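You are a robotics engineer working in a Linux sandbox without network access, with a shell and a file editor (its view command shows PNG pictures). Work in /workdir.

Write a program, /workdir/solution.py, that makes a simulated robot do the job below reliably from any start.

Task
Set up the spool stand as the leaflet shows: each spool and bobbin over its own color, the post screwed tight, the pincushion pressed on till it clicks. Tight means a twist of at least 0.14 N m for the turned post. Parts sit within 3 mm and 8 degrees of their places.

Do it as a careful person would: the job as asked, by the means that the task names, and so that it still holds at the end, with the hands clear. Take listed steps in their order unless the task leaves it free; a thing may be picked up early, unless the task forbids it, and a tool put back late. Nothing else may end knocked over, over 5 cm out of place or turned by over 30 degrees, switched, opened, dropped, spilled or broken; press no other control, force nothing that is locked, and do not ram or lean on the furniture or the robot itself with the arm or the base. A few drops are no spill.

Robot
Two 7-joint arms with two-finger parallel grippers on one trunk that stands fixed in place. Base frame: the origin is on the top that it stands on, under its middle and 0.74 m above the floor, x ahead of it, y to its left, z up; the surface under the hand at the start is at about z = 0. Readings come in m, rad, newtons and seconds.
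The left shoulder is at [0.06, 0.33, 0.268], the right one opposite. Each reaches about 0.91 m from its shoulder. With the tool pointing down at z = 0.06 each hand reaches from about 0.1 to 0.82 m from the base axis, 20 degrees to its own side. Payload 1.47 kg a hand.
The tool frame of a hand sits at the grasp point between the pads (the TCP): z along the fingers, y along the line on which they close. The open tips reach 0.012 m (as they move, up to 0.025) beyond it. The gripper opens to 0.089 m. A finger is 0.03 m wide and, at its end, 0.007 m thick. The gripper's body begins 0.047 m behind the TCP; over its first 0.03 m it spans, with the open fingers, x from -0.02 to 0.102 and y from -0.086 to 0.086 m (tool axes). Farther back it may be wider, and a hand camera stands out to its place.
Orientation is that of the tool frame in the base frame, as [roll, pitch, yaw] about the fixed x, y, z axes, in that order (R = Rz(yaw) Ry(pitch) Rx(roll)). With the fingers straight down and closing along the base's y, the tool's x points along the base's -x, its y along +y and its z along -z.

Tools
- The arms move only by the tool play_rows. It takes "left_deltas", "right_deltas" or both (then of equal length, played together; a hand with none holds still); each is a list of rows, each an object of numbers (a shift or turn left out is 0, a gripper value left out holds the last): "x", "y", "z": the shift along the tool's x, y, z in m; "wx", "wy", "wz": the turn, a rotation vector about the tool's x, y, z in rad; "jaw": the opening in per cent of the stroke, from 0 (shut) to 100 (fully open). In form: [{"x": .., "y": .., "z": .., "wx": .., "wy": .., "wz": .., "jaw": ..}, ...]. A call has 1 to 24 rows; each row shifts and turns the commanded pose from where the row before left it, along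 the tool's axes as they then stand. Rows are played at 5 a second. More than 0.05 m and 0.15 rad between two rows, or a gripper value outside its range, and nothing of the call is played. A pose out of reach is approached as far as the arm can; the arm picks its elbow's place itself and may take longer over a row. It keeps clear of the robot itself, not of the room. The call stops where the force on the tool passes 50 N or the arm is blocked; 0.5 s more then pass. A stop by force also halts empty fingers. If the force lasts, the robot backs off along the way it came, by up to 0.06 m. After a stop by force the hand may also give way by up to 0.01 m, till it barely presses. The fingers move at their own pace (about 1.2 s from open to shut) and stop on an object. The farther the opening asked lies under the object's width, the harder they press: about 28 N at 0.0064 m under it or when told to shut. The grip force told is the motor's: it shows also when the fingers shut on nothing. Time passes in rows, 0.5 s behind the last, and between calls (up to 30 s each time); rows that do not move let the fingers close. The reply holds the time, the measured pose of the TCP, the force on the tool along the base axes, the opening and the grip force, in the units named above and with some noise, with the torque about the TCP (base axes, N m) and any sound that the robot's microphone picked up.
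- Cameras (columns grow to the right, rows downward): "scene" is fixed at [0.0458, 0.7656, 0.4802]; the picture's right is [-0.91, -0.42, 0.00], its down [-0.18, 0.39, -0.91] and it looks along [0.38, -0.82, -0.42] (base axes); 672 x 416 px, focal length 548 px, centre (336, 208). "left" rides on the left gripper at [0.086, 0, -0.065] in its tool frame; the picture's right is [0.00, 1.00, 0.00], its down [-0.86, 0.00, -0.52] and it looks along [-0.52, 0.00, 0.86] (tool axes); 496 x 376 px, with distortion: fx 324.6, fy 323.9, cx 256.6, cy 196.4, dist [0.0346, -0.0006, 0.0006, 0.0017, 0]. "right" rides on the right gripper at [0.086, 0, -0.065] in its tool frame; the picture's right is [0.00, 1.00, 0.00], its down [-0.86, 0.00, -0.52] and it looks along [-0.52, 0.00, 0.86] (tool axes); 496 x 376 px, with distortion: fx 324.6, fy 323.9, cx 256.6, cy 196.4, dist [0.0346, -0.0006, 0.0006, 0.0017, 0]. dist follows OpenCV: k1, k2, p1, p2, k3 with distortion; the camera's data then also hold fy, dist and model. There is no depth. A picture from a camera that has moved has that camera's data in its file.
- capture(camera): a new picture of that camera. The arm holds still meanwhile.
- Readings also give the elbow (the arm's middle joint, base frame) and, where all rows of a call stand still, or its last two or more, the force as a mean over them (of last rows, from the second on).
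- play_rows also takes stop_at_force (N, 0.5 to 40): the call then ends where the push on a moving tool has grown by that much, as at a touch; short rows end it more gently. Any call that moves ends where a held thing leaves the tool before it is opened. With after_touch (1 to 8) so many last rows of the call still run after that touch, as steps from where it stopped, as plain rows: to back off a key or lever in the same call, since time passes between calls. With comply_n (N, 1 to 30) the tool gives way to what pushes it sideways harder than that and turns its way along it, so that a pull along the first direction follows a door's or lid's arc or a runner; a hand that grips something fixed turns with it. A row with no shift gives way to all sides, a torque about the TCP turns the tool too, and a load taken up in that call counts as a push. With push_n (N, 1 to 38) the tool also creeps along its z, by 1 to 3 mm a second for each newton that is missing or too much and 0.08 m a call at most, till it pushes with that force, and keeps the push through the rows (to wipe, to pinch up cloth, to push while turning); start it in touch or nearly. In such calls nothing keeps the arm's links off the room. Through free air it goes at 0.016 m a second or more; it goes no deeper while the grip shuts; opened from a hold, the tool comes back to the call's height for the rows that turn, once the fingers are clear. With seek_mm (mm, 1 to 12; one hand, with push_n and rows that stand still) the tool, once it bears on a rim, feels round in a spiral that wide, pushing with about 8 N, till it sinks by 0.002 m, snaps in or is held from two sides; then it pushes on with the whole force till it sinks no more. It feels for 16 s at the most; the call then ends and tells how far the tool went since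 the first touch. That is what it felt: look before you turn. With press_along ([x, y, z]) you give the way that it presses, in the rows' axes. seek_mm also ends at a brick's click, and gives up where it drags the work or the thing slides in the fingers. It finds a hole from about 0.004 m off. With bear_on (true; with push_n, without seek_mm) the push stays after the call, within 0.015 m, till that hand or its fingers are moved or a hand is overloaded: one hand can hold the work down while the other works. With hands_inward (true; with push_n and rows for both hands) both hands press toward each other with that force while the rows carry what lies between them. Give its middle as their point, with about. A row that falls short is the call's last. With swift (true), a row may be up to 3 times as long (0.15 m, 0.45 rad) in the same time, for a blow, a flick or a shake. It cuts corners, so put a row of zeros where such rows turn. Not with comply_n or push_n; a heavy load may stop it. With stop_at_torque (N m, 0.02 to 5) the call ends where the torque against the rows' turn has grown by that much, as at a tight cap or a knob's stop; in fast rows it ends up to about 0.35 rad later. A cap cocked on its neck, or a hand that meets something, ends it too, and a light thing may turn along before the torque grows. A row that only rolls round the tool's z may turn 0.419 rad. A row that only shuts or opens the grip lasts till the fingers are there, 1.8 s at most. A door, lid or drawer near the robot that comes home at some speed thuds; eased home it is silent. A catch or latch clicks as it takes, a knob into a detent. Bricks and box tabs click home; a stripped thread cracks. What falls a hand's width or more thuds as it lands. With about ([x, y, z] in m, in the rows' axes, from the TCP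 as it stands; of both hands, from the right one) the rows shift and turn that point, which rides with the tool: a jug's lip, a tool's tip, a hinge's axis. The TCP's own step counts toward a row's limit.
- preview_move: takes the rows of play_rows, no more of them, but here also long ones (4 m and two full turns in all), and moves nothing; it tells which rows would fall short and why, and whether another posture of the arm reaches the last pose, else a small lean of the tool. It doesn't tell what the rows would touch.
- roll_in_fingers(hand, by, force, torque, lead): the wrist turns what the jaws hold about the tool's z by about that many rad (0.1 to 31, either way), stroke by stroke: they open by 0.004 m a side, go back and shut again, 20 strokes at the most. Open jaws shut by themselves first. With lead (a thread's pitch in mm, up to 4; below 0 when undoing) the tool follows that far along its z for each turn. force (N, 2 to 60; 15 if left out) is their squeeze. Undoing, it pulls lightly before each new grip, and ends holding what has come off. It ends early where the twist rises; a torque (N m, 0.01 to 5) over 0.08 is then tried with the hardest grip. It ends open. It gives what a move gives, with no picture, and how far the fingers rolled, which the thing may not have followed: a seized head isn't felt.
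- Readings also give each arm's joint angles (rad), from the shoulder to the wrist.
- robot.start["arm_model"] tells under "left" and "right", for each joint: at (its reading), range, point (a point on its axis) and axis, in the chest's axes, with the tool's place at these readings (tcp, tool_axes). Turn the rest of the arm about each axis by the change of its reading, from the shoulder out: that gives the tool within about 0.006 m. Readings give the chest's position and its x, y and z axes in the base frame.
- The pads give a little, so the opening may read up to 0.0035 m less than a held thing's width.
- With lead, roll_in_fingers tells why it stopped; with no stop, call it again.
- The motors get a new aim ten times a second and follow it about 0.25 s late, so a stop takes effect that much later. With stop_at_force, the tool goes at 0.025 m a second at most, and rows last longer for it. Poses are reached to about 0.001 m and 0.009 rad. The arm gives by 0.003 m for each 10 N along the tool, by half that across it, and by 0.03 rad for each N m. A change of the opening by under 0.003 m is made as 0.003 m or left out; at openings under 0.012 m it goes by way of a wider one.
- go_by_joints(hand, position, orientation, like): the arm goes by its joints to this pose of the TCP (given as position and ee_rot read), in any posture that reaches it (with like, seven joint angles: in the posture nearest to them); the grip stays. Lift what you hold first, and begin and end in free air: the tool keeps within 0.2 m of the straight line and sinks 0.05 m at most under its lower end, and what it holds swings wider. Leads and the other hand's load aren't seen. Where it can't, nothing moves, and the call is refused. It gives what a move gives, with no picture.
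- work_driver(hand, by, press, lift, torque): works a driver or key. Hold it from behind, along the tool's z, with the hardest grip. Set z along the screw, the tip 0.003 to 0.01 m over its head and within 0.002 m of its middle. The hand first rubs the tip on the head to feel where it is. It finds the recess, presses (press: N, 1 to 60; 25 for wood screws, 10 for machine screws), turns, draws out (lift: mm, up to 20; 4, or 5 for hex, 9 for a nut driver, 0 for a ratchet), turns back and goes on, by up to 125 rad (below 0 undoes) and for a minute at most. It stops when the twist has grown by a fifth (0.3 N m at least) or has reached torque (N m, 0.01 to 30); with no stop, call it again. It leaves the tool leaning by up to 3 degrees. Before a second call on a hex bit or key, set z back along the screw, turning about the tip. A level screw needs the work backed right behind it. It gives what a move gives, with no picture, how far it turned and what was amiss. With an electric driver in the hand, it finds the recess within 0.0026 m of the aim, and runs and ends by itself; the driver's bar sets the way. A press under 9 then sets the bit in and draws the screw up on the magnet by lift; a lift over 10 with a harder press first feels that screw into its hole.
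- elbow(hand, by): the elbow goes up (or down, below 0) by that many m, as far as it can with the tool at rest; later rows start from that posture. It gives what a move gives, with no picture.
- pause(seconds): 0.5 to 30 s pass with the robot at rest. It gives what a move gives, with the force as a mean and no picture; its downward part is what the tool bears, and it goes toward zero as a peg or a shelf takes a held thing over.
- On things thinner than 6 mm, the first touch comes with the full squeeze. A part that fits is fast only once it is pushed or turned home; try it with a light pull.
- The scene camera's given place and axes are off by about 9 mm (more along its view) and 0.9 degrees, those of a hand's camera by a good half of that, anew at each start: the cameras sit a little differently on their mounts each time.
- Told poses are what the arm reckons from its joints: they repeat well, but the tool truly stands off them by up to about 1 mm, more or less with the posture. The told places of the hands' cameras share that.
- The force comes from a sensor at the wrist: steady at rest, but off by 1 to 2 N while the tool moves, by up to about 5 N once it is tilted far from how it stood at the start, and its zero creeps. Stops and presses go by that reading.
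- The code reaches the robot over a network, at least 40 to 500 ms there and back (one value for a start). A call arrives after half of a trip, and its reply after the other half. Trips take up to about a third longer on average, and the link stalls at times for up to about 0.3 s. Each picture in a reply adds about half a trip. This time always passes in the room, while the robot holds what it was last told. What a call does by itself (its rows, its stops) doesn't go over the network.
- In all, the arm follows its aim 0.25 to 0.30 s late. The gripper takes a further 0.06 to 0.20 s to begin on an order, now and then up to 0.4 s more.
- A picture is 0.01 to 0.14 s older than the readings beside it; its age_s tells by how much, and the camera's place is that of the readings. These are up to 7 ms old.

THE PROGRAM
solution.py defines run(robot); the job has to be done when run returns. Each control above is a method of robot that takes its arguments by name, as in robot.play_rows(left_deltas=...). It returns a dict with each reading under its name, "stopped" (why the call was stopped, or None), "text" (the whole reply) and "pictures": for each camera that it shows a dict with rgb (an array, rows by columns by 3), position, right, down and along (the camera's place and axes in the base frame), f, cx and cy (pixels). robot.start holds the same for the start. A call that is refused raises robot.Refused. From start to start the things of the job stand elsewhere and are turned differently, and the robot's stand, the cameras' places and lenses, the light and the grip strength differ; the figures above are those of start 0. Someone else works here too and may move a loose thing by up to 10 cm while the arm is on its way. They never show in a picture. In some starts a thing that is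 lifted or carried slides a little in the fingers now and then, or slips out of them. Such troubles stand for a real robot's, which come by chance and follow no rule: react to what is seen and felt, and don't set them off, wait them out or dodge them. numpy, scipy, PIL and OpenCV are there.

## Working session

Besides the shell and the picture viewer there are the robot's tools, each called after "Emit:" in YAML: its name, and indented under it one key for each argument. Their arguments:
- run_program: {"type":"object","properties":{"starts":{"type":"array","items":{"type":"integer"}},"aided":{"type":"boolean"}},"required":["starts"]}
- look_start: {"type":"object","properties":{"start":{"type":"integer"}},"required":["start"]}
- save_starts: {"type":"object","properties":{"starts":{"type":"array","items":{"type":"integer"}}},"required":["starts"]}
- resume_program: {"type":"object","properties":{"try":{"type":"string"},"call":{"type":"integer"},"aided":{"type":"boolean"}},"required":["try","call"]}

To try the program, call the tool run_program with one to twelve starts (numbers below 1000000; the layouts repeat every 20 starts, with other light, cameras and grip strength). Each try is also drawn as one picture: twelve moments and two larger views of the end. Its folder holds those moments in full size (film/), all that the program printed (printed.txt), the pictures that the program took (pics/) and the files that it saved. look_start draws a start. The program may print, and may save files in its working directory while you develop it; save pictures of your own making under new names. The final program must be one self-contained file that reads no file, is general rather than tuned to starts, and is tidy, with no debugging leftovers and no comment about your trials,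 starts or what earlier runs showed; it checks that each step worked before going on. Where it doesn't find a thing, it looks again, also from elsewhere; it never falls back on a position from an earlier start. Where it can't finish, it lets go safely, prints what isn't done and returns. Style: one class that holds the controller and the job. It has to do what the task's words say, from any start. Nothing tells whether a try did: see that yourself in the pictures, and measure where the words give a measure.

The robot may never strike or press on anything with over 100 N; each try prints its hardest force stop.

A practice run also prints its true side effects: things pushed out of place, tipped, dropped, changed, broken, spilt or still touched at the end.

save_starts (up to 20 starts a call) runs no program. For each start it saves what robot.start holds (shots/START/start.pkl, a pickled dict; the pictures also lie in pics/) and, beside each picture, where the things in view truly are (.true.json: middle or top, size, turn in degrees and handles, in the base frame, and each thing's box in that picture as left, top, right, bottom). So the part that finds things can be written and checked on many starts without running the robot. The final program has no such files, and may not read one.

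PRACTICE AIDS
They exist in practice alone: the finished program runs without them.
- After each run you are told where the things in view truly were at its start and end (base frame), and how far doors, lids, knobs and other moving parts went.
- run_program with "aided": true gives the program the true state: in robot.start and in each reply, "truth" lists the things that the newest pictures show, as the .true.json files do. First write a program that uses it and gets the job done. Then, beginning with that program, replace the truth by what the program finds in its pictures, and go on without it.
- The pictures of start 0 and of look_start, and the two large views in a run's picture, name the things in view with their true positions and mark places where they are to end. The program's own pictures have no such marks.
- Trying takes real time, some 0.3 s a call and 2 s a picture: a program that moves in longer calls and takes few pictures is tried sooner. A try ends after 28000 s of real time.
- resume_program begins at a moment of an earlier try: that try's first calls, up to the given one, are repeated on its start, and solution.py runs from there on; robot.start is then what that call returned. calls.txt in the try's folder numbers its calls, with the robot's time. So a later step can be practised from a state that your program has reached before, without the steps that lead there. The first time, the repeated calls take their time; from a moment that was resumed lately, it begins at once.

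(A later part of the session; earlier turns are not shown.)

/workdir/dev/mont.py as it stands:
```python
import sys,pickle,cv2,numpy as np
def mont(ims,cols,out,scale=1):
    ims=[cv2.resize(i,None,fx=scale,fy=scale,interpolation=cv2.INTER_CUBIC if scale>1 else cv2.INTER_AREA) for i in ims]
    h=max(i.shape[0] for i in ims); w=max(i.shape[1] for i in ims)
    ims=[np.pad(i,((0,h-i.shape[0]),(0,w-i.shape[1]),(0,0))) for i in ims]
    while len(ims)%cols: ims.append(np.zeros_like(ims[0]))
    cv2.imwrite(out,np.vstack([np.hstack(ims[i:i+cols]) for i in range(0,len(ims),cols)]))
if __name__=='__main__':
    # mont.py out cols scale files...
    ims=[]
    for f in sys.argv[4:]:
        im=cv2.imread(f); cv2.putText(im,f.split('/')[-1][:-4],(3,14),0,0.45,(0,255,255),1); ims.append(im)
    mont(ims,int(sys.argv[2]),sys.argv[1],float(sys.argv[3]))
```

```bash
cd /workdir && sed -n 345,690p src/4_job.py; cat dev/hooks.py; cat dev/lg.py; cat dev/ed.py
```

```text
            return []
        choices = [rate_holds(part, goals[0].tilt, straight)]
        if KINDS[part.kind].reversible and goals[0].tilt > 1.5 and abs(part.axis[2]) < 0.5:
            choices.append(end_holds(part))
        for holds, (spare, risk) in product(choices, ((0.013, 0.0), (0.007, 0.8))):
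            if any(plan.cost < cost + risk + 1.5 for plan in plans):
                continue
            placings.clear()
            for grasp in grasp_options(arm, part, holds, spare, things):
                key = (*grasp.hold.at, *grasp.hold.axis)
                if key not in placings and len(placings) < (6 if any(placings.values()) else 25):
                    placings[key] = best_placing(arm, part, grasp.hold, goals, things)
                if placings.get(key):
                    plans.append(Record(hand=hand, grasp=grasp, placing=placings[key],
                                        cost=cost + risk + grasp.cost + placings[key].cost))
        return plans

    def leaflet_solid(self):
        axes = leaflet_axes(self.leaflet)
        half = np.array([0.1, LEAFLET_WIDTH / 2, LEAFLET_LENGTH / 2])
        return solid(self.leaflet.at + axes @ (half * [1, 0, 1]), half, axes, 0.008)

    def solids(self, hand, but=None):
        """All that this hand has to keep clear of. What isn't known yet is taken to fill the table."""
        other = self.other(hand)
        things = [solid((0, 0, -1), (2, 2, 1), margin=FLOOR_ROOM), *ROOM_AND_MAST,
                  *arm_solids(self.arms[other], self.parking.get(other, self.joints(other)))]
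        if self.base is None or self.leaflet is None:
            return things + [solid((0.5, 0, 0), (0.35, 0.6, 0.13), margin=FLOOR_ROOM)]
        things.append(self.leaflet_solid())
        things += [solid(board.at, (*np.divide(board.size, 2) + 0.001, BOARD_TOP), turn(board.yaw * UP), FLOOR_ROOM)
                   for board in self.boards]
        things.append(solid(self.base.at, (BASE_RADIUS + 0.001, PAD_TOP), margin=FLOOR_ROOM))
        things.append(solid(self.base.at, (0.003, STUD_TOP), margin=0.002))
        things += [solid(pad * [1, 1, 0], (0.0022, PIN_TOP), margin=0.003) for pad in pad_places(self.base)]
        return things + [part_solid(part, FLOOR_ROOM if part.done and part.kind == "spool" else 0.002)
                         for part in self.parts if part is not but and part.at is not None]

    def highest_at(self, part, place):
        """How high the underside of a part may lie at this place."""
        if np.linalg.norm((place - self.base.at)[:2]) > BASE_RADIUS + 0.01:
            return BOARD_TOP
        return KINDS[part.kind].seat - KINDS[part.kind].half + 0.012

    def nearer_hand(self, place):
        return "left" if place[1] > self.base.at[1] else "right"

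    @staticmethod
    def other(hand):
        return HANDS[1 - HANDS.index(hand)]

    # ---- Seeing

    def survey(self):
        """Look the table over with both hands, calibrate their cameras on the base, and find all things."""
        views = {}
        for hand, side in zip(HANDS, (1, -1)):
            self.park(self.other(hand))
            pictures = []
            for x, y, yaw, elevation in ((0.28, 0.16, 90, 60), (0.39, 0.14, 180, 56), (0.29, 0.33, 270, 62)):
                yaws = side * np.radians(yaw + np.array([0, -15, 15, -30, 30, -50, 50]))
                self.go_to_view(hand, np.array([x, side * y - 0.03, 0]), 0.41, yaws, np.full(7, np.radians(elevation)),
                                np.arange(7.0))
                pictures.append(self.robot.capture(camera=hand)["pictures"][hand])
            self.cameras[hand].white = white_of(pictures)
            views[hand] = [make_view(picture, self.cameras[hand], self.opening(hand)) for picture in pictures]
        everything = views["left"] + views["right"]
        self.boards, self.leaflet = find_furniture(everything)
        self.base = self.likeliest_base(everything)
        if self.base is None:
            self.find_base("right")
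        for hand in reversed(HANDS):
            self.calibrate(hand, views[hand])
        self.boards, self.leaflet = find_furniture(everything)
        for part in sorted(self.parts, key=lambda part: -KINDS[part.kind].radius * KINDS[part.kind].half):
            self.search(part, everything)

    def likeliest_base(self, views):
        seen = [base for base in (spot_base(without(view, [leaflet_face(self.leaflet)])) for view in views) if base]
        return max(seen, key=lambda base: sum(np.linalg.norm(base.at - other.at) < 0.03 for other in seen), default=None)

    def find_base(self, hand):
        """Look for the base from farther off: round its last place, then across the table."""
        places = [np.array([0.32, y, 0.0]) for y in (-0.05, 0.15, -0.25)]
        for place in ([] if self.base is None else [self.base.at] * 2) + places:
            view = self.look_at(hand, place, [], 0.36, 1.3)
            seen = self.likeliest_base([without(view, self.held_outline())])
            if seen:
                return self.put_base(seen)
        raise RuntimeError("the base wasn't found")

    def put_base(self, base):
        self.base = base
        for part in self.parts:
            if part.done:
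                part.at = self.seat(part)

    def check_base(self, view):
        """Update the base's place from a view. Tells False if the view shows that it is no longer there."""
        hidden = [surface(part) for part in self.parts if part.at is not None] + self.held_outline()
        fit = fit_base(without(view, hidden), self.base)
        if fit.seen > 0.2 and fit.matched > 0.55:
            self.put_base(fit)
        return fit.seen < 0.2 or fit.matched > 0.35

    def calibrate(self, hand, far_views):
        """Find how this hand's camera truly sits, from views of the base all over its picture."""
        camera, views = self.cameras[hand], []
        shots = ((0.2, 1.1, (0.06, -0.02)), (0.22, 0.8, (-0.07, -0.02)), (0.17, 1.4, (0, -0.01)),
                 (0.24, 1.0, (0.09, -0.05)), (0.2, 1.2, (-0.06, -0.02)))
        for _ in range(2):
            for reach, elevation, aside in shots:
                views.append(self.look_at(hand, self.base.at + PAD_TOP * UP, [view.yaw for view in views[-4:]],
                                          reach, elevation, aside))
                self.base = self.likeliest_base(views[-1:]) or self.base
            self.base, good = calibrate(far_views + views, camera)
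            for view in far_views + views:
                place_view(view, camera)
            if good:
                return
        raise RuntimeError(f"the {hand} camera couldn't be calibrated")

    def held_outline(self):
        if not self.load:
            return []
        at, axes = self.pose(self.load.hand)
        return [surface(self.load.part, at + axes @ self.load.at, axes @ self.load.axis)]

    def only(self, part, views):
        """These views with all else hidden that could be taken for this part or could cover it."""
        things = [(surface(other), other.colour) for other in self.parts if other is not part and other.at is not None]
        things += [(pad, colour) for pad, colour in zip(pad_rims(self.base, 0.001), COLOURS)]
        if part.at is None:
            hidden = [points for points, _ in things] + [leaflet_face(self.leaflet)] + self.held_outline()
            return [without(view, hidden) for view in views]
        alike = [points for points, colour in things if colour == part.colour] + [leaflet_face(self.leaflet)]
        return [without(without(view, alike, [surface(part)]),
                        [points for points, _ in things if in_front(points, part, view)] + self.held_outline())
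                for view in views]

    def search(self, part, views):
        """Look for a part anywhere in these views."""
        part.at = None
        fit = search_part(part, self.only(part, views), lambda place: self.highest_at(part, place))
        if fit and fit.merit > 0.4:
            part.at, part.axis, part.last_seen = fit.at, fit.axis, fit.at

    def shows(self, part, view):
        """Whether a view agrees with where a part is thought to be."""
        shown, due = likeness(part, [view], part.at[None], part.axis[None])
        return shown[0] > -0.3 * due[0] or due[0] < 0.5 * KINDS[part.kind].half * KINDS[part.kind].radius

    def review(self, views, but):
        """Notice in these views whether any other loose part has been moved, and where to."""
        for part in self.parts:
            if part is not but and not part.done and part.at is not None:
                if not all(self.shows(part, view) for view in self.only(part, views)):
                    self.search(part, views)

    def locate(self, part):
        """Measure a part closely from two sides, searching the table if it isn't where it was."""
        sweep = sorted(grid_points((0.15, 0.33, 0.5), (-0.42, -0.15, 0.12, 0.38), (0.0,)),
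                       key=lambda place: np.linalg.norm(place - (self.base.at if part.last_seen is None else part.last_seen)))
        sweep = ([] if part.last_seen is None else [part.last_seen * [1, 1, 0]]) + sweep
        while part.at is not None or sweep:
            for _ in range(2):
                if part.at is not None:
                    views = self.measure(self.nearer_hand(part.at), part)
                    if views:
                        return views
            part.at = None
            if sweep:
                place, views = sweep.pop(0), []
                for _ in range(2):
                    views.append(self.look_at(self.nearer_hand(place), place, [view.yaw for view in views], 0.34, 1.0))
                self.review(views, part)
                self.search(part, views)
        raise RuntimeError("it wasn't found")

    def measure(self, hand, part):
        """Take close views of a part and fit its pose to them. Gives the views, or None if it isn't there."""
        views = []
        for count in (2, 3):
            while len(views) < count:
                views.append(self.look_at(hand, part.at, [view.yaw for view in views], part=part))
            self.review(views, part)
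            fit = measure_part(part, self.only(part, views), part.at, self.highest_at(part, part.at))
            if fit.merit > 0.45 and fit.share > 0.1 and np.sum((fit.seen > 0.4) & (fit.matched > 0.35)) >= 2:
                part.at, part.axis, part.last_seen = fit.at, fit.axis, fit.at
                return views
            if fit.share < 0.1:
                break
        self.search(part, views[-2:])
        return None

    def check_hold(self, view):
        """See where the held part now sits between the pads."""
        if not is_end_hold(self.load.axis):
            fit = fit_held(self.load.part, view, self.load)
            if fit.merit > 0.35:
                self.load.at, self.load.axis = fit.at, fit.axis

    def look(self, hand):
        picture = self.robot.capture(camera=hand)["pictures"][hand]
        return make_view(picture, self.cameras[hand], self.opening(hand))

    def look_at(self, hand, target, used_yaws, reach=0.19, elevation=0.95, aside=(0, 0), part=None):
        """Take a view of a place from a side that is easy to reach and unlike those used before."""
        yaws, elevations = grid_points(np.arange(24) * np.pi / 12, elevation + np.array([0, 0.2, 0.45]), (0,)).T[:2]
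        cost = 3 * (elevations - elevation)
        for used in used_yaws:
            cost += 3 * np.maximum(1.6 - np.abs(np.angle(np.exp(1j * (yaws - used)))), 0) ** 2
        if part:
            ways = np.cos(elevations)[:, None] * heading(yaws) + np.sin(elevations)[:, None] * UP
            sight = np.pad(target + ways[:, None] * np.arange(0.02, 0.15, 0.01)[:, None], ((0, 0), (0, 0), (0, 1)))
            others = [part_solid(other, 0.0) for other in self.parts if other is not part and other.at is not None]
            cost += 150 * (0.03 - clearance(others, sight))
        self.go_to_view(hand, target, reach, yaws, elevations, cost, aside)
        return self.look(hand)

    def go_to_view(self, hand, target, reach, yaws, elevations, cost, aside=(0, 0)):
        self.park(self.other(hand))
        for farther in (0.0, 0.05, 0.11):
            places, axes = viewpoints(self.cameras[hand], target, reach + farther, yaws, elevations, aside)
            if self.go_to_best(hand, places, axes, cost):
                return
        raise RuntimeError("no place to look from can be reached")

    # ---- Moving

    def pose(self, hand):
        return (np.array(self.state[f"{hand}_position"]),
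                Rotation.from_euler("xyz", self.state[f"{hand}_ee_rot"]).as_matrix())

    def joints(self, hand):
        return np.array(self.state[f"{hand}_joint angles"])

    def opening(self, hand):
        return self.state[f"{hand}_grip_width"]

    def balls(self, hand, opening=None):
        """The hand and what it holds, at the present opening and at the given one."""
        balls = [hand_balls(width) for width in {self.opening(hand), opening} - {None}]
        if self.load and self.load.hand == hand:
            balls.append(held_balls(self.load.part, self.load))
        return np.vstack(balls)

    def travel_solids(self, hand):
        """The solids, the other arm as it stands, and a slab as high as a loose part, wherever one may have been put."""
        other = self.other(hand)
        return self.solids(hand) + arm_solids(self.arms[other], self.joints(other)) + [solid((0, 0, 0), (2, 2, 0.055))]

    def park(self, hand):
        if hand not in self.parked:
            yaws = np.arange(12) * np.pi / 6
            places = np.tile([0.33, 0.46 if hand == "left" else -0.5, 0.36], (len(yaws), 1))
            if not self.go_to_best(hand, places, np.array([pointing_down(yaw) for yaw in yaws]), 0 * yaws):
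                raise RuntimeError(f"the {hand} arm can't be put out of the way")
            self.parking[hand] = self.joints(hand)
            self.parked.add(hand)

    def go_to_best(self, hand, places, axes, cost):
        """Go, with open jaws unless they hold something, to the best of these poses. Tells whether one would do."""
        opening = None if self.load and self.load.hand == hand else STROKE
        joints, effort = postures(self.arms[hand], places, axes, self.balls(hand, opening), self.travel_solids(hand),
                                  TRAVEL_ROOM)
        cost = cost + effort + 0.15 * np.abs(joints - self.joints(hand)).max(axis=1)
        if np.isfinite(cost.min()):
            self.travel(hand, places[cost.argmin()], axes[cost.argmin()], joints[cost.argmin()], opening)
        return np.isfinite(cost.min())

    def travel(self, hand, at, axes, joints, opening=None):
        """Go to a pose in this posture: up, across by the joints, and down again as far as needed."""
        arm = self.arms[hand]
        self.parked.discard(hand)
        lift, way = find_way(arm, self.joints(hand), joints, self.balls(hand, opening), self.travel_solids(hand))
        if lift:
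            self.glide(hand, self.aims[hand][0] + lift * UP)
        if opening and abs(opening - self.opening(hand)) > 0.002:
            self.set_jaws(hand, opening)
        for posture, place, frame in zip(way, *forward(arm, np.array(way))[:2]):
            self.act(hand, self.robot.go_by_joints(hand=hand, position=place.tolist(), like=posture.tolist(),
                                                   orientation=Rotation.from_matrix(frame).as_euler("xyz").tolist()))
            if self.state["stopped"]:
                raise RuntimeError(f"the arm was stopped on its way: {self.state['stopped']}")
            self.aims[hand] = place, frame
        if np.linalg.norm(self.aims[hand][0] - at) > 0.002:
            self.glide(hand, at, axes)

    def glide(self, hand, at, axes=None, step=0.02, **options):
        """Move the tool in a straight line."""
        start, start_axes = self.aims[hand]
        axes = start_axes if axes is None else axes
        twist = Rotation.from_matrix(start_axes.T @ axes).as_rotvec()
        count = int(max(1, np.ceil(np.linalg.norm(at - start) / step), np.ceil(np.linalg.norm(twist) / 0.08)))
        rows = [dict(zip(("x", "y", "z", "wx", "wy", "wz"),
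                         (np.append((at - start) @ start_axes @ turn(twist * k / count), twist) / count).tolist()))
                for k in range(count)]
        for first in range(0, count, 24):
            self.play(hand, rows[first:first + 24], **options)
            if self.state["stopped"]:
                if not options:
                    raise RuntimeError(f"the arm was stopped: {self.state['stopped']}")
                return
        self.aims[hand] = at, axes
        if np.linalg.norm(self.pose(hand)[0] - at) > 0.006:
            self.aims[hand] = self.pose(hand)
            raise RuntimeError("the arm fell short")

    def descend(self, hand, at, force):
        """Go gently to a place below, till something is touched. Gives the height that is left."""
        axes = self.aims[hand][1]
        for _ in range(3):
            before = self.pose(hand)[0][2]
            self.glide(hand, at, axes, step=0.002, stop_at_force=force)
            left = self.pose(hand)[0][2] - at[2]
            if not self.state["stopped"] or left < 0.005 or before - self.pose(hand)[0][2] < 0.003:
                break
        return left

    def set_jaws(self, hand, opening):
        aim = self.aims[hand]
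        self.play(hand, [{"jaw": float(np.clip(100 * opening / STROKE, 0, 100))}])
        self.aims[hand] = self.aims[hand] if self.state["stopped"] else aim

    def play(self, hand, rows, **options):
        self.act(hand, self.robot.play_rows(**{f"{hand}_deltas": rows}, **options))

    def act(self, hand, reply):
        """Take in the reply to a move, and make sure that what was held is still there."""
        self.state = reply
        self.aims[hand] = self.pose(hand)
        self.clicked = self.clicked or "snap" in reply["text"] or "click" in reply["text"]
        if self.load and self.opening(self.load.hand) < 0.006:
            self.load.part.last_seen, self.load = self.pose(self.load.hand)[0] * [1, 1, 0], None
            raise RuntimeError("it has slipped out of the fingers")


def run(robot):
    SpoolStand(robot).run()


# ======== DEV HOOKS ========
import pickle, time, traceback, functools
np.set_printoptions(suppress=True, linewidth=200)
LOG = open('log.txt', 'w'); TRUE = {}; TAPE = []; DEPTH = [0]; CTL = []
def log(*a): print(' ' * DEPTH[0] + ' '.join(str(x) for x in a), file=LOG, flush=True)
def mm(v): return np.round(np.asarray(v, float) * 1e3, 1)
def tname(p): return {'post': 'turned post', 'cushion': 'tomato pincushion', 'spool': p.colour + ' quilting spool', 'bobbin': p.name}[p.kind]
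def tilt_of(p, a): return np.degrees(np.arccos(np.clip(abs(a[2]) if KINDS[p.kind].reversible else a[2], -1, 1)))
def versus(p, at, axis):
    t = TRUE.get(tname(p))
    s = f'{p.name} at {mm(at)} tilt {tilt_of(p, axis):.0f} az {np.degrees(np.arctan2(axis[1], axis[0])):.0f}'
    return s + (f" | ERR {mm(at - t['centre'])} true tilt {t['tilt']} (#{t['n']})" if t else '')
class Proxy:
    def __init__(s, r):
        s.r, s.start, s.Refused, s.n = r, r.start, r.Refused, 0; s.note(r.start); TAPE.append(r.start)
    def note(s, rep):
        for t in rep.get('truth') or []:
            o = TRUE.get(t['name'])
            if o and np.linalg.norm(np.subtract(o['centre'], t['centre'])) > 0.003 and not (CTL and CTL[0].load and tname(CTL[0].load.part) == t['name']):
                log(f"** {t['name']} moved {o['centre']} (#{o['n']}) -> {t['centre']} tilt {t['tilt']}")
            TRUE[t['name']] = {**t, 'n': s.n}
    def __getattr__(s, name):
        def call(**k):
            s.n += 1
            try: rep = getattr(s.r, name)(**k)
            except s.Refused as e:
                log(f'#{s.n} {name} REFUSED {e}', k); TAPE.append(str(e)); raise
            TAPE.append(rep)
            h = k.get('hand') or k.get('camera') or ('left' if 'left_deltas' in k else 'right' if 'right_deltas' in k else None)
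            if name == 'capture': log(f'#{s.n} capture {h}'); s.note(rep)
            elif h:
                rows = k.get(h + '_deltas', []); o = {a: (np.round(b, 2).tolist() if a == 'press_along' else b) for a, b in k.items() if a not in (h + '_deltas', 'hand', 'position', 'orientation', 'like')}
                extra = [l for l in rep['text'].split('\n') if any(w in l for w in ('heard', 'rolled', 'went since', 'short'))]
                log(f"#{s.n} t{rep['time']:.0f} {name[:4]} {h[0]} {len(rows) or ''} {o or ''} p{mm(rep[h + '_position'])} w{rep[h + '_grip_width'] * 1e3:.1f} F{np.round(rep[h + '_contact_force'], 1)} q{np.round(rep[h + '_joint angles'], 2)}", rep['stopped'] or '', extra or '',
                    'POSTURE OFF' if 'like' in k and np.abs(np.subtract(k['like'], rep[h + '_joint angles'])).max() > 0.2 else '')
            else: log(f"#{s.n} {name} torque", rep['left_torque'], rep['right_torque'])
            return rep
        return call
def wrap(name, after=None):
    f = getattr(SpoolStand, name)
    @functools.wraps(f)
    def g(self, *a, **k):
        log('>', name, *[getattr(x, 'name', x) for x in a if isinstance(x, str) or hasattr(x, 'name')]); DEPTH[0] += 1; t = time.process_time()
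        try:
            r = f(self, *a, **k)
            if after: after(self, r, *a, **k)
            return r
        except Exception as e:
            if not getattr(e, 'told', 0): log('!!', name, repr(e)); e.told = 1
            raise
        finally:
            DEPTH[0] -= 1
    setattr(SpoolStand, name, g)
def a_plan(s, p, part, rests):
    ac = lambda x: np.degrees(np.arccos(np.clip(x, -1, 1)))
    log('NONE' if p is None else p.hand + ' cost %.1f+%.1f lean %2.0f->%2.0f open %.0f hold %s %s drop %.0f %s' % (p.grasp.cost, p.placing.cost, ac(-p.grasp.axes[2, 2]), ac(-p.placing.axes[2, 2]), p.grasp.opening * 1e3, mm(p.grasp.hold.at), np.round(p.grasp.hold.axis, 2), p.placing.drop * 1e3, 'seat' if p.placing.goal.on_stand else 'rest %s %.0f' % (mm(p.placing.goal.at), np.degrees(p.placing.goal.tilt))))
def a_part(s, r, *a):
    p = next(x for x in a if hasattr(x, 'kind')); log(versus(p, p.at, p.axis) if p.at is not None else f'{p.name} NOT FOUND')
def a_hold(s, r, *a):
    if s.load:
        at, ax = s.pose(s.load.hand); log('held', mm(s.load.at), np.round(s.load.axis, 3), versus(s.load.part, at + ax @ s.load.at, ax @ s.load.axis))
def a_base(s, r, *a):
    t = TRUE.get('spool stand base'); log('base', r, mm(s.base.at), '%.2f' % np.degrees(s.base.yaw), t and mm(s.base.at - t['centre'])[:2], *(np.round(s.cameras[x].error * 1e3, 1) for x in a if isinstance(x, str)))
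def a_survey(s, r):
    for b, n in zip(s.boards + [s.leaflet], ('quilting thread board', 'pincushion board', 'spool stand leaflet')):
        t = TRUE.get(n); log(n, mm(b.at), '%.0f %.2f' % (np.degrees(b.yaw), b.score), t and (t['centre'], t['yaw']))
for n, f in dict(survey=a_survey, install=None, plan=a_plan, grip=a_hold, set_down=None, mount=None, thread_on=None, screw_tight=None, press_on=None, press_from_above=None, release=None, confirm=None,
                 inspect=None, recover=None, withdraw=None, calibrate=a_base, check_base=a_base, find_base=a_base, search=a_part, measure=a_part, check_hold=a_hold, sits=lambda s, r, *a: log(r), holds_twist=lambda s, r, *a: log(r)).items():
    if hasattr(SpoolStand, n): wrap(n, f)
def spy(name, fmt):
    f = globals()[name]
    def g(*a, **k):
        r = f(*a, **k)
        if sys._getframe(1).f_locals.get('self') is not None or name == 'settle' and sys._getframe(2).f_code.co_name == 'measure': log(name, fmt(r))
        return r
    globals()[name] = g
import sys
FIT = lambda r: r and f'{mm(r.at)} {np.round(r.axis, 2)} merit {r.merit:.2f} share {r.share:.2f} seen {np.round(r.seen, 2)} matched {np.round(r.matched, 2)}'
for n in ('fit_outline', 'measure_part', 'fit_held', 'search_part'): spy(n, FIT)
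spy('fit_base', lambda r: f'{mm(r.at)} seen {r.seen:.2f} matched {r.matched:.2f}')
def run(robot):
    try:
        CTL.append(SpoolStand(Proxy(robot))); CTL[0].run()
    except Exception:
        traceback.print_exc(file=sys.stdout); log(traceback.format_exc())
    log('cpu %.0f' % time.process_time())
    if not hasattr(robot, 'replay'): pickle.dump(TAPE, open('tape.pkl', 'wb'))
exec(open('dev/data.py').read())
import re,json
from PIL import Image
def vec(s): return np.array(s.split(),float)
class Run:
    def __init__(s,r):
        s.r=r; s.lines=open(r+'/log.txt').read().split('\n'); files=sorted(f for f in glob.glob(r+'/pics/*.png') if not os.path.basename(f).startswith('000'))
        files.sort(key=lambda f:int(os.path.basename(f).split('_')[0]))
        s.caps={}; W={h:STROKE for h in HANDS}; s.err={}; s.holds=[]; cal=None; held=None
        for i,l in enumerate(s.lines):
            m=re.search(r'#(\d+) t\d+ (\w+) (\w) .* w([\d.]+) F',l)
            if m: W[{'l':'left','r':'right'}[m.group(3)]]=float(m.group(4))/1e3
            m=re.search(r'#(\d+) capture (\w+)',l)
            if m: last=int(m.group(1)); s.caps[last]=(files[len(s.caps)],m.group(2),W[m.group(2)])
            m=re.search(r'> calibrate (\w+)',l)
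            if m: cal=m.group(1)
            if cal and l.strip().startswith('base None'): s.err[cal]=vec(l[l.rindex('[')+1:-1])/1e3; cal=None
            m=re.search(r'held \[([^\]]*)\] \[([^\]]*)\] (.*) at \[([^\]]*)\].*ERR \[([^\]]*)\] true tilt (\d+) \(#(\d+)',l)
            if m and 'fit_held' not in l:
                new=Record(at=vec(m.group(1))/1e3,axis=unit(vec(m.group(2))),name=m.group(3),true=(vec(m.group(4))-vec(m.group(5)))/1e3,tilt=int(m.group(6)),n=last,fresh=int(m.group(7))==last)
                if 'fit_held' in s.lines[i-1]: new.prior=held; s.holds.append(new)
                else: held=new
        s.cams={h:Record(told_at=CAMERA_AT,told_axes=CAMERA_AXES,error=s.err.get(h,np.zeros(6)),white=white_of([s.pic(n) for n in [n for n in s.caps if s.caps[n][1]==h][:3]])) for h in HANDS}
    def pic(s,n):
        f=s.caps[n][0]; p={k:np.array(v) if isinstance(v,list) else v for k,v in json.load(open(f[:-4]+'.json')).items()}; p['rgb']=np.array(Image.open(f).convert('RGB')); return p
    def view(s,n): return make_view(s.pic(n),s.cams[s.caps[n][1]],s.caps[n][2])
def part_named(n): return mkpart({'pincushion':'tomato pincushion'}.get(n,n))
def draw(v,kind,poses):
    im=bgr(v,0.6); im=(im*(0.7+0.3*v.clear[...,None])).astype(np.uint8)
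    for (a,b),col in zip(poses,((255,0,255),(0,255,0),(255,255,0))):
        p,_=contour(kind,v,a,b)
        for u in project(v,a+p@frame_about(b).T): cv2.circle(im,tuple(np.round(u).astype(int).tolist()),0,col,-1)
    return im
def sub(path, old, new, count=1):
    s=open(path).read(); assert old in s, old; open(path,'w').write(s.replace(old,new,count))
def between(path, first, last, new):
    s=open(path).read(); i=s.index(first); j=s.index(last,i); open(path,'w').write(s[:i]+new+s[j:])
B,V,S,J='src/1_basics.py','src/2_vision.py','src/3_space.py','src/4_job.py'
```

```bash
cd /workdir && ls runs/ && ls runs/011_start24 && grep -n "REFUSED" runs/011_start*/log.txt | cut -c1-420 | head -20; grep -n "would me" runs/011_start*/log.txt | cut -c1-500 | head; cat dev/data.py; cat dev/p1.py; cat dev/dry.sh
```

```text
002_start0
003_start0
004_start0
005_start0
006_start0
007_start0
008_start0
009_start24
009_start28
010_start22
010_start25
010_start26
010_start29
010_start30
010_start31
010_start33
010_start36
010_start38
011_start0
011_start21
011_start24
calls.txt
film
film.png
log.txt
pics
printed.txt
solution.py
runs/011_start0/log.txt:564:  #320 go_by_joints REFUSED it found no way there; nothing moved {'hand': 'left', 'position': [0.5121991474156863, -0.053040370630981104, 0.37356953569392115], 'like': [0.7590939912643531, -0.0670975716625331, -0.06309125656872186, 1.9796532946049659, 0.0596421490412542, 0.5709586248254812, -0.2380705613161925], 'orientation': [-3.0341389327998316, -0.6523983151061783, -0.930104907038064]}
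runs/011_start0/log.txt:569:   #322 go_by_joints REFUSED it found no way there; nothing moved {'hand': 'left', 'position': [0.4425217708995257, -0.02226424523992625, 0.16388757277751687], 'like': [0.8631122100344657, 0.01878110414648608, -0.0917286870188387, 2.44760360355713, 0.38295616454640213, 0.15148276821679546, -0.04478334292296838], 'orientation': [2.9004186561378233, -0.4850045046888507, -0.39331511050764867]
runs/011_start0/log.txt:608:  #350 go_by_joints REFUSED it found no way there; nothing moved {'hand': 'left', 'position': [0.5118701137512364, -0.05404224279772843, 0.3747588858064389], 'like': [0.749028093320405, -0.06666048502389854, -0.05182675177267213, 1.976492985153998, 0.062257264614385355, 0.5726451571460947, -0.24245074739466557], 'orientation': [-3.0325989598199463, -0.6533783854119727, -0.9348911271875864]
runs/011_start0/log.txt:613:   #352 go_by_joints REFUSED it found no way there; nothing moved {'hand': 'left', 'position': [0.44209803408076565, -0.02268642535069225, 0.16426521548182066], 'like': [0.8616672183394906, 0.01793476712264279, -0.09013544012653008, 2.445663721043367, 0.38302106681717707, 0.1568480697010978, -0.047445251066997006], 'orientation': [2.90089343536194, -0.48296670508455386, -0.3971722773696464
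runs/011_start0/log.txt:652:  #380 go_by_joints REFUSED it found no way there; nothing moved {'hand': 'left', 'position': [0.5183322390749141, -0.05132678961732656, 0.37703831222465484], 'like': [0.6828352243837125, -0.06348531849461525, 0.004943241607866904, 1.976492985153998, 0.05249040098139196, 0.5530018566691987, -0.2540728934221619], 'orientation': [-3.002090230944703, -0.6646083561212945, -0.9553164105493042]}
runs/011_start0/log.txt:657:   #382 go_by_joints REFUSED it found no way there; nothing moved {'hand': 'left', 'position': [0.4448843535864908, -0.019175130965999085, 0.16317857557447102], 'like': [0.8220310706385231, 0.019214382580665892, -0.05871641384553282, 2.450718429106518, 0.36345820862529615, 0.14691113207524314, -0.04276727923661834], 'orientation': [2.912709301039586, -0.4897795306961916, -0.403464777010923
runs/011_start0/log.txt:696:  #410 go_by_joints REFUSED it found no way there; nothing moved {'hand': 'left', 'position': [0.5151743520683123, -0.04999497572743819, 0.3735004440047093], 'like': [0.7506016137794485, -0.06640544830632278, -0.06064081629475808, 1.9796532946049659, 0.05016690037218141, 0.5691936781452511, -0.23962259904860145], 'orientation': [-3.0214376944288706, -0.6511073967750911, -0.9360677520345015
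runs/011_start0/log.txt:701:   #412 go_by_joints REFUSED it found no way there; nothing moved {'hand': 'left', 'position': [0.44596394024937525, -0.018635126482122052, 0.16420066538453687], 'like': [0.8518592826701517, 0.018220920546465832, -0.09173663851639868, 2.4470708582679768, 0.36444763090455173, 0.15361361511144028, -0.045243022750739804], 'orientation': [2.912558902852889, -0.48817954834576516, -0.40304929717
runs/011_start0/log.txt:740:  #440 go_by_joints REFUSED it found no way there; nothing moved {'hand': 'left', 'position': [0.5163078916587156, -0.05100153463584267, 0.3759259662958934], 'like': [0.72997682673913, -0.06520775464046946, -0.04017814205046453, 1.9758456542719918, 0.05157490532631459, 0.5646500163308054, -0.24524618581844784], 'orientation': [-3.0147190841902813, -0.6573670244643723, -0.9436617285480016]}
runs/011_start0/log.txt:745:   #442 go_by_joints REFUSED it found no way there; nothing moved {'hand': 'left', 'position': [0.4481000496650758, -0.018989958270097494, 0.1653223456989365], 'like': [0.7905952563774393, 0.020326242546249734, -0.03142670547863908, 2.446015198548394, 0.36241931333543015, 0.1438058825054943, -0.05096755123635237], 'orientation': [2.91554074258471, -0.49805161797390496, -0.4078211067163471]
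runs/011_start0/log.txt:784:  #470 go_by_joints REFUSED it found no way there; nothing moved {'hand': 'left', 'position': [0.5178289656201772, -0.048820011065248275, 0.3769511483168087], 'like': [0.7156365412375403, -0.06724485956968373, -0.02965299353312018, 1.976492985153998, 0.04526760343853853, 0.5637704280107136, -0.24960582499758643], 'orientation': [-3.0025947996801765, -0.6573133847516996, -0.9527093262719]}
runs/011_start0/log.txt:789:   #472 go_by_joints REFUSED it found no way there; nothing moved {'hand': 'left', 'position': [0.448458819382647, -0.017227578231283562, 0.16581489498103846], 'like': [0.8050140608403882, 0.016554010059264893, -0.050471354198463554, 2.4472062239759302, 0.35160104091527655, 0.14947580586888204, -0.04999042812833228], 'orientation': [2.921882325669733, -0.49710587728651534, -0.4150582802206
runs/011_start0/log.txt:828:  #500 go_by_joints REFUSED it found no way there; nothing moved {'hand': 'left', 'position': [0.5186591075344505, -0.048828263666193666, 0.37637642225333706], 'like': [0.713369257905347, -0.0652327405884533, -0.028209355744502, 1.976492985153998, 0.04511606532584833, 0.560850653527099, -0.24873182182034453], 'orientation': [-3.0025462199358905, -0.6582210105302989, -0.9511475150438056]}
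runs/011_start0/log.txt:833:   #502 go_by_joints REFUSED it found no way there; nothing moved {'hand': 'left', 'position': [0.44896663564104744, -0.01657622978652187, 0.1646173113785961], 'like': [0.8065770699533557, 0.019265645298519582, -0.05305441600802505, 2.448241889767557, 0.35006224243111084, 0.14573065455863604, -0.04738841701392937], 'orientation': [2.922899443366982, -0.4970468147005709, -0.4126883721503116
runs/011_start0/log.txt:872:  #530 go_by_joints REFUSED it found no way there; nothing moved {'hand': 'left', 'position': [0.5187814494302945, -0.047496660321788176, 0.37648691034177595], 'like': [0.7210993512717927, -0.06678602971061076, -0.0373117458754008, 1.9763172690195598, 0.040939842709665275, 0.5650367419312148, -0.24827995476334536], 'orientation': [-2.9997865787046845, -0.6550494342530397, -0.95269480914401
runs/011_start0/log.txt:877:   #532 go_by_joints REFUSED it found no way there; nothing moved {'hand': 'left', 'position': [0.44968579244672446, -0.01983848871843092, 0.16685593952237981], 'like': [0.7925244578031809, 0.02180729116235744, -0.036571645973767844, 2.438113557615102, 0.348865230899938, 0.15198819640361544, -0.04860982897748926], 'orientation': [2.9216801661974063, -0.49852875059552604, -0.417860738915349
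runs/011_start0/log.txt:915:  #559 go_by_joints REFUSED it found no way there; nothing moved {'hand': 'left', 'position': [0.5192160882386708, -0.04715048189100127, 0.3762192258528893], 'like': [0.7287254716349449, -0.06609666616245236, -0.04556733320259802, 1.9759774358270044, 0.03910009397386932, 0.5651866670144564, -0.24537316204176177], 'orientation': [-3.00069444603551, -0.6546367352731631, -0.9498648247181223]}
runs/011_start0/log.txt:920:   #561 go_by_joints REFUSED it found no way there; nothing moved {'hand': 'left', 'position': [0.4505724006611266, -0.01977189997817519, 0.16617264830637585], 'like': [0.7986701705906902, 0.025194137626839516, -0.04378508690753732, 2.436922286518363, 0.34420942419926065, 0.14927453920802988, -0.04399002445537977], 'orientation': [2.923330989779691, -0.4991783807939405, -0.4166665555645383
runs/011_start21/log.txt:188:  #105 go_by_joints REFUSED it found no way there; nothing moved {'hand': 'left', 'position': [0.3484855878257858, 0.057517958568966965, 0.10938211165161987], 'like': [0.1767718752471167, 0.5532249269337092, 0.14728613209640642, 1.942383755903544, 0.7050592751105041, 1.604976016617056, -2.6325902487147306], 'orientation': [3.1415926535897922, -1.1780972450961724, -2.617993877991494]}
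runs/011_start21/log.txt:193:   #107 go_by_joints REFUSED it found no way there; nothing moved {'hand': 'left', 'position': [0.34742298827923856, 0.056904466434726964, 0.10822075850314278], 'like': [0.1782357938253269, 0.5536894894819263, 0.1478656625743372, 1.945793642598108, 0.7063220536367071, 1.6010061821742558, -2.6340724215874913], 'orientation': [-3.1415926535897922, -1.1780972450961718, -2.6179938779914957]}
runs/011_start24/log.txt:133:  #79 t217 play l 8  p[ 350.3 -110.1  165.6] w38.8 F[-0.2  0.6  0. ] q[ 0.78  0.83  0.85  1.53 -1.29  2.    2.82]  ['left hand out of reach, approached as far as the arm can: row 5 (row 5: the arm would meet the other arm; short by 0.01 m and 0.0 rad)'] 
runs/011_start24/log.txt:199:  #123 t329 play r 11  p[ 351.2 -109.   144.5] w39.6 F[ 0.2 -0.3  1. ] q[-1.45  0.39  2.51  3.    1.11 -0.59 -1.18]  ["right hand out of reach, approached as far as the arm can: row 9 (row 9: the arm would meet the robot's body; short by 0.008 m and 0.0 rad)"] 
import pickle,glob,sys,os,time
sys.path.insert(0,'dev')
from mont import mont
for f in sorted(glob.glob('src/*.py')): exec(compile(open(f).read(),f,'exec'))
RUNS=sorted(glob.glob('runs/009_*')+glob.glob('runs/010_*'))
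def shots(r): return pickle.load(open(r+'/shots.pkl','rb'))
def meta(r): return pickle.load(open(r+'/meta.pkl','rb'))
def truth(layout):
    import json
    T={}
    for c in ('scene','left','right'):
        for t in json.load(open(f'shots/{layout}/pics/000_{c}.true.json'))['things']: T[t['name']]=t
    return T
np.set_printoptions(suppress=True,linewidth=170)
CAMERA_AT = np.array([0.0858, 0.0, -0.0651])
CAMERA_AXES = Rotation.from_matrix(np.array([[0.0, -0.8563, -0.5165], [1.0, 0.0, 0.0], [0.0, -0.5165, 0.8563]])).as_matrix()
def load(r,errors=None):
    S=shots(r); cams={}
    for h in HANDS:
        cams[h]=Record(told_at=CAMERA_AT,told_axes=CAMERA_AXES,error=np.zeros(6) if errors is None else errors[h],white=white_of([s['pic'] for s in S if s['cam']==h and s['tag']=='survey']))
    V=[]
    for s in S:
        v=make_view(s['pic'],cams[s['cam']],s['state'][s['cam']+'_grip_width']); v.hand=s['cam']; v.tag=s['tag']; v.truth=s['truth']; V.append(v)
    return V,cams
PAL=dict(red=(0,0,255),yellow=(0,255,255),blue=(255,80,0),green=(0,200,0),brown=(200,0,200),wood=(90,130,160),white=(255,255,255),black=(60,60,60))
def paint(v):
    im=sum(v.shade[k][...,None]*np.array(c) for k,c in PAL.items())
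    return np.clip(im*(0.4+0.6*v.clear[...,None]),0,255).astype(np.uint8)
def bgr(v,g=0.75): return (255*np.clip(v.rgb[:,:,::-1]/255,0,1)**g).astype(np.uint8).copy()
def mkpart(n):
    k='post' if 'post' in n else 'cushion' if 'tomato' in n else 'bobbin' if 'bobbin' in n else 'spool'
    return Record(name=n,kind=k,colour={'post':'brown','cushion':'red'}.get(k,n.split()[0]))
PARTS=['tomato pincushion','turned post']+[c+' quilting spool' for c in COLOURS]+[c+' bobbin' for c in COLOURS]
def overlay(v,kind,at,axis,half=0.04,size=240,guess=None):
    c=project(v,at); R=half*v.lens[0,0]/((at-v.at)@v.axes[:,2]); k=size/2/R
    M=np.array([[k,0,size/2-k*c[0]],[0,k,size/2-k*c[1]]]); im=cv2.warpAffine(bgr(v,0.6),M,(size,size),flags=cv2.INTER_CUBIC)
    hid=cv2.warpAffine(v.clear,M,(size,size)); im=(im*(0.6+0.4*hid[...,None])).astype(np.uint8)
    for (a,b,col) in ([(guess.at,guess.axis,(255,0,255))] if guess else [])+[(at,axis,(0,255,0))]:
        p,_=contour(kind,v,a,b)
        for u in project(v,a+p@frame_about(b).T): cv2.circle(im,tuple(np.round(M[:,:2]@u+M[:,2]).astype(int).tolist()),0,col,-1)
    return im
# kinematic dry run of the job on true layouts (no vision)
exec(open('dev/data.py').read())
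import traceback
class Fake:
    class Refused(Exception): pass
    def __init__(s,layout):
        s.start=pickle.load(open(f'shots/{layout}/start.pkl','rb')); s.st={k:v for k,v in s.start.items() if k not in('pictures','arm_model')}
        s.arms={h:make_arm(s.start,h) for h in HANDS}; s.n=0; s.width=None
    def put(s,h,q):
        (at,),(ax,),_,_=forward(s.arms[h],q[None]); s.st={**s.st,f'{h}_position':at.tolist(),f'{h}_ee_rot':Rotation.from_matrix(ax).as_euler('xyz').tolist(),f'{h}_joint angles':q.tolist(),'stopped':None,'text':'snap'}
    def go_by_joints(s,hand,position,orientation,like):
        s.n+=1; s.put(hand,np.array(like)); return s.st
    def play_rows(s,left_deltas=None,right_deltas=None,**o):
        s.n+=1; h='left' if left_deltas else 'right'; q=np.array(s.st[f'{h}_joint angles']); (at,),(ax,),_,_=forward(s.arms[h],q[None])
        for r in left_deltas or right_deltas:
            at=at+ax@[r.get(k,0) for k in 'xyz']; ax=ax@turn([r.get('w'+k,0) for k in 'xyz'])
            (q,),(ok,)=inverse(s.arms[h],at[None],ax[None],q[None],rounds=12)
            if not ok and VERB: print('   !! row unreachable',np.round(at,3),np.round(q,2))
            if 'jaw' in r: s.st={**s.st,f'{h}_grip_width':r['jaw']/100*STROKE if r['jaw'] else s.width}
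        s.put(h,q); return s.st
class Dry(SpoolStand):
    def survey(s):
        T=truth(s.layout); rng=np.random.default_rng(s.seed)
        b=T['spool stand base']; s.base=Record(at=np.array(b['centre'])*[1,1,0],yaw=rng.uniform(0,6.3),order=1)
        l=T['spool stand leaflet']; yaw=np.radians(l['yaw']+90); s.leaflet=Record(at=np.array(l['centre'])*[1,1,0]-0.0965*heading(yaw),yaw=yaw)
        s.boards=[Record(at=np.array(T[n]['centre'])*[1,1,0],yaw=np.radians(T[n]['yaw']),size=z) for n,z in zip(('quilting thread board','pincushion board'),BOARD_SIZES)]
        for p in s.parts:
            t=T.get({'post':'turned post','cushion':'tomato pincushion','spool':p.colour+' quilting spool','bobbin':p.name}[p.kind])
            if t is None: p.done=True; p.at=s.seat(p); continue
            pass; ti=np.radians(t['tilt']); p.at=np.array(t['centre'])
            az=np.radians(t['yaw']) if p.kind=='post' else rng.uniform(0,6.3)
            if 10<t['tilt']<60:
                bd=s.boards[0]; loc=(p.at-bd.at)@turn(bd.yaw*UP); k=np.argmax(np.abs(loc[:2])-np.divide(bd.size,2)); az=bd.yaw+k*np.pi/2+(loc[k]<0)*np.pi
            p.axis=np.sin(ti)*heading(az)+np.cos(ti)*UP; p.at[2]=max(p.at[2],hang(p.kind,p.axis)); p.last_seen=p.at
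        s.park('right'); s.park('left')
    def install(s,p):
        if not p.done: super().install(p)
    def look(s,h):
        a=s.pose(h)[1]@s.cameras[h].told_axes; return Record(yaw=np.arctan2(-a[1,2],-a[0,2]))
    def measure(s,h,p):
        v=[]
        for _ in range(2): v.append(s.look_at(h,p.at,[x.yaw for x in v],part=p))
        return v
    def grip(s,hand,part,grasp,views):
        s.robot.width=held_width(part.kind,grasp.hold.axis); s.park(s.other(hand))
        s.travel(hand,grasp.at+HOVER*UP,grasp.axes,grasp.joints,grasp.opening); s.glide(hand,grasp.at); s.set_jaws(hand,0)
        s.load=Record(hand=hand,part=part,at=grasp.hold.at,axis=grasp.hold.axis); part.last_seen,part.at=part.at,None
    def plan(s,part,goals):
        t=time.process_time(); p=super().plan(part,goals); ac=lambda x: np.degrees(np.arccos(np.clip(x,-1,1)))
        if VERB or p is None or p.cost>3 and not(part.kind=='post' and p.cost<6.5 and p.placing.goal.tilt==0):
            print('  ',part.name.ljust(13),'tilt %3.0f'%ac(part.axis[2]),'NONE' if p is None else p.hand[0]+' cost %.1f+%.1f lean %2.0f->%2.0f open %.0f hold %s drop %.0f %s'%(p.grasp.cost,p.placing.cost,ac(-p.grasp.axes[2,2]),ac(-p.placing.axes[2,2]),p.grasp.opening*1e3,np.round(p.grasp.hold.at[::2]*1e3),p.placing.drop*1e3,'seat' if p.placing.goal.on_stand else 'rest %s %.0f'%(np.round(p.placing.goal.at,2),np.degrees(p.placing.goal.tilt))),'%.0fs'%(time.process_time()-t))
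        return p
    def set_down(s,h,p,pl):
        super().set_down(h,p,pl)
        if 0<pl.goal.tilt<0.8: p.at=pl.goal.at+(KINDS[p.kind].half-hang(p.kind,pl.way))*UP; p.axis=UP
    def check_hold(s,v): pass
    def check_base(s,v): return True
    def sits(s,p,v): return True
    def screw_tight(s,*a): s.load=None; a[1].at,a[1].axis=s.seat(a[1]),UP
    def press_on(s,*a): pass
TRIES=5
VERB=len(sys.argv)>3
for L in eval(sys.argv[1]):
    r=Fake(L); d=Dry(r); d.layout=L; d.seed=int(sys.argv[2])*100+L; t=time.time(); print('== layout',L)
    try: d.run()
    except Exception: traceback.print_exc()
    print('   calls',r.n,'time %.0f'%(time.time()-t),flush=True)
(timeout 570 python dev/p1.py "range(0,10)" $1 2>&1| grep -v "in place\|is set up" > v/o1.txt &  timeout 570 python dev/p1.py "range(10,20)" $1 2>&1| grep -v "in place\|is set up" > v/o2.txt; wait) ; cat v/o1.txt v/o2.txt | uniq | grep -v calls
```

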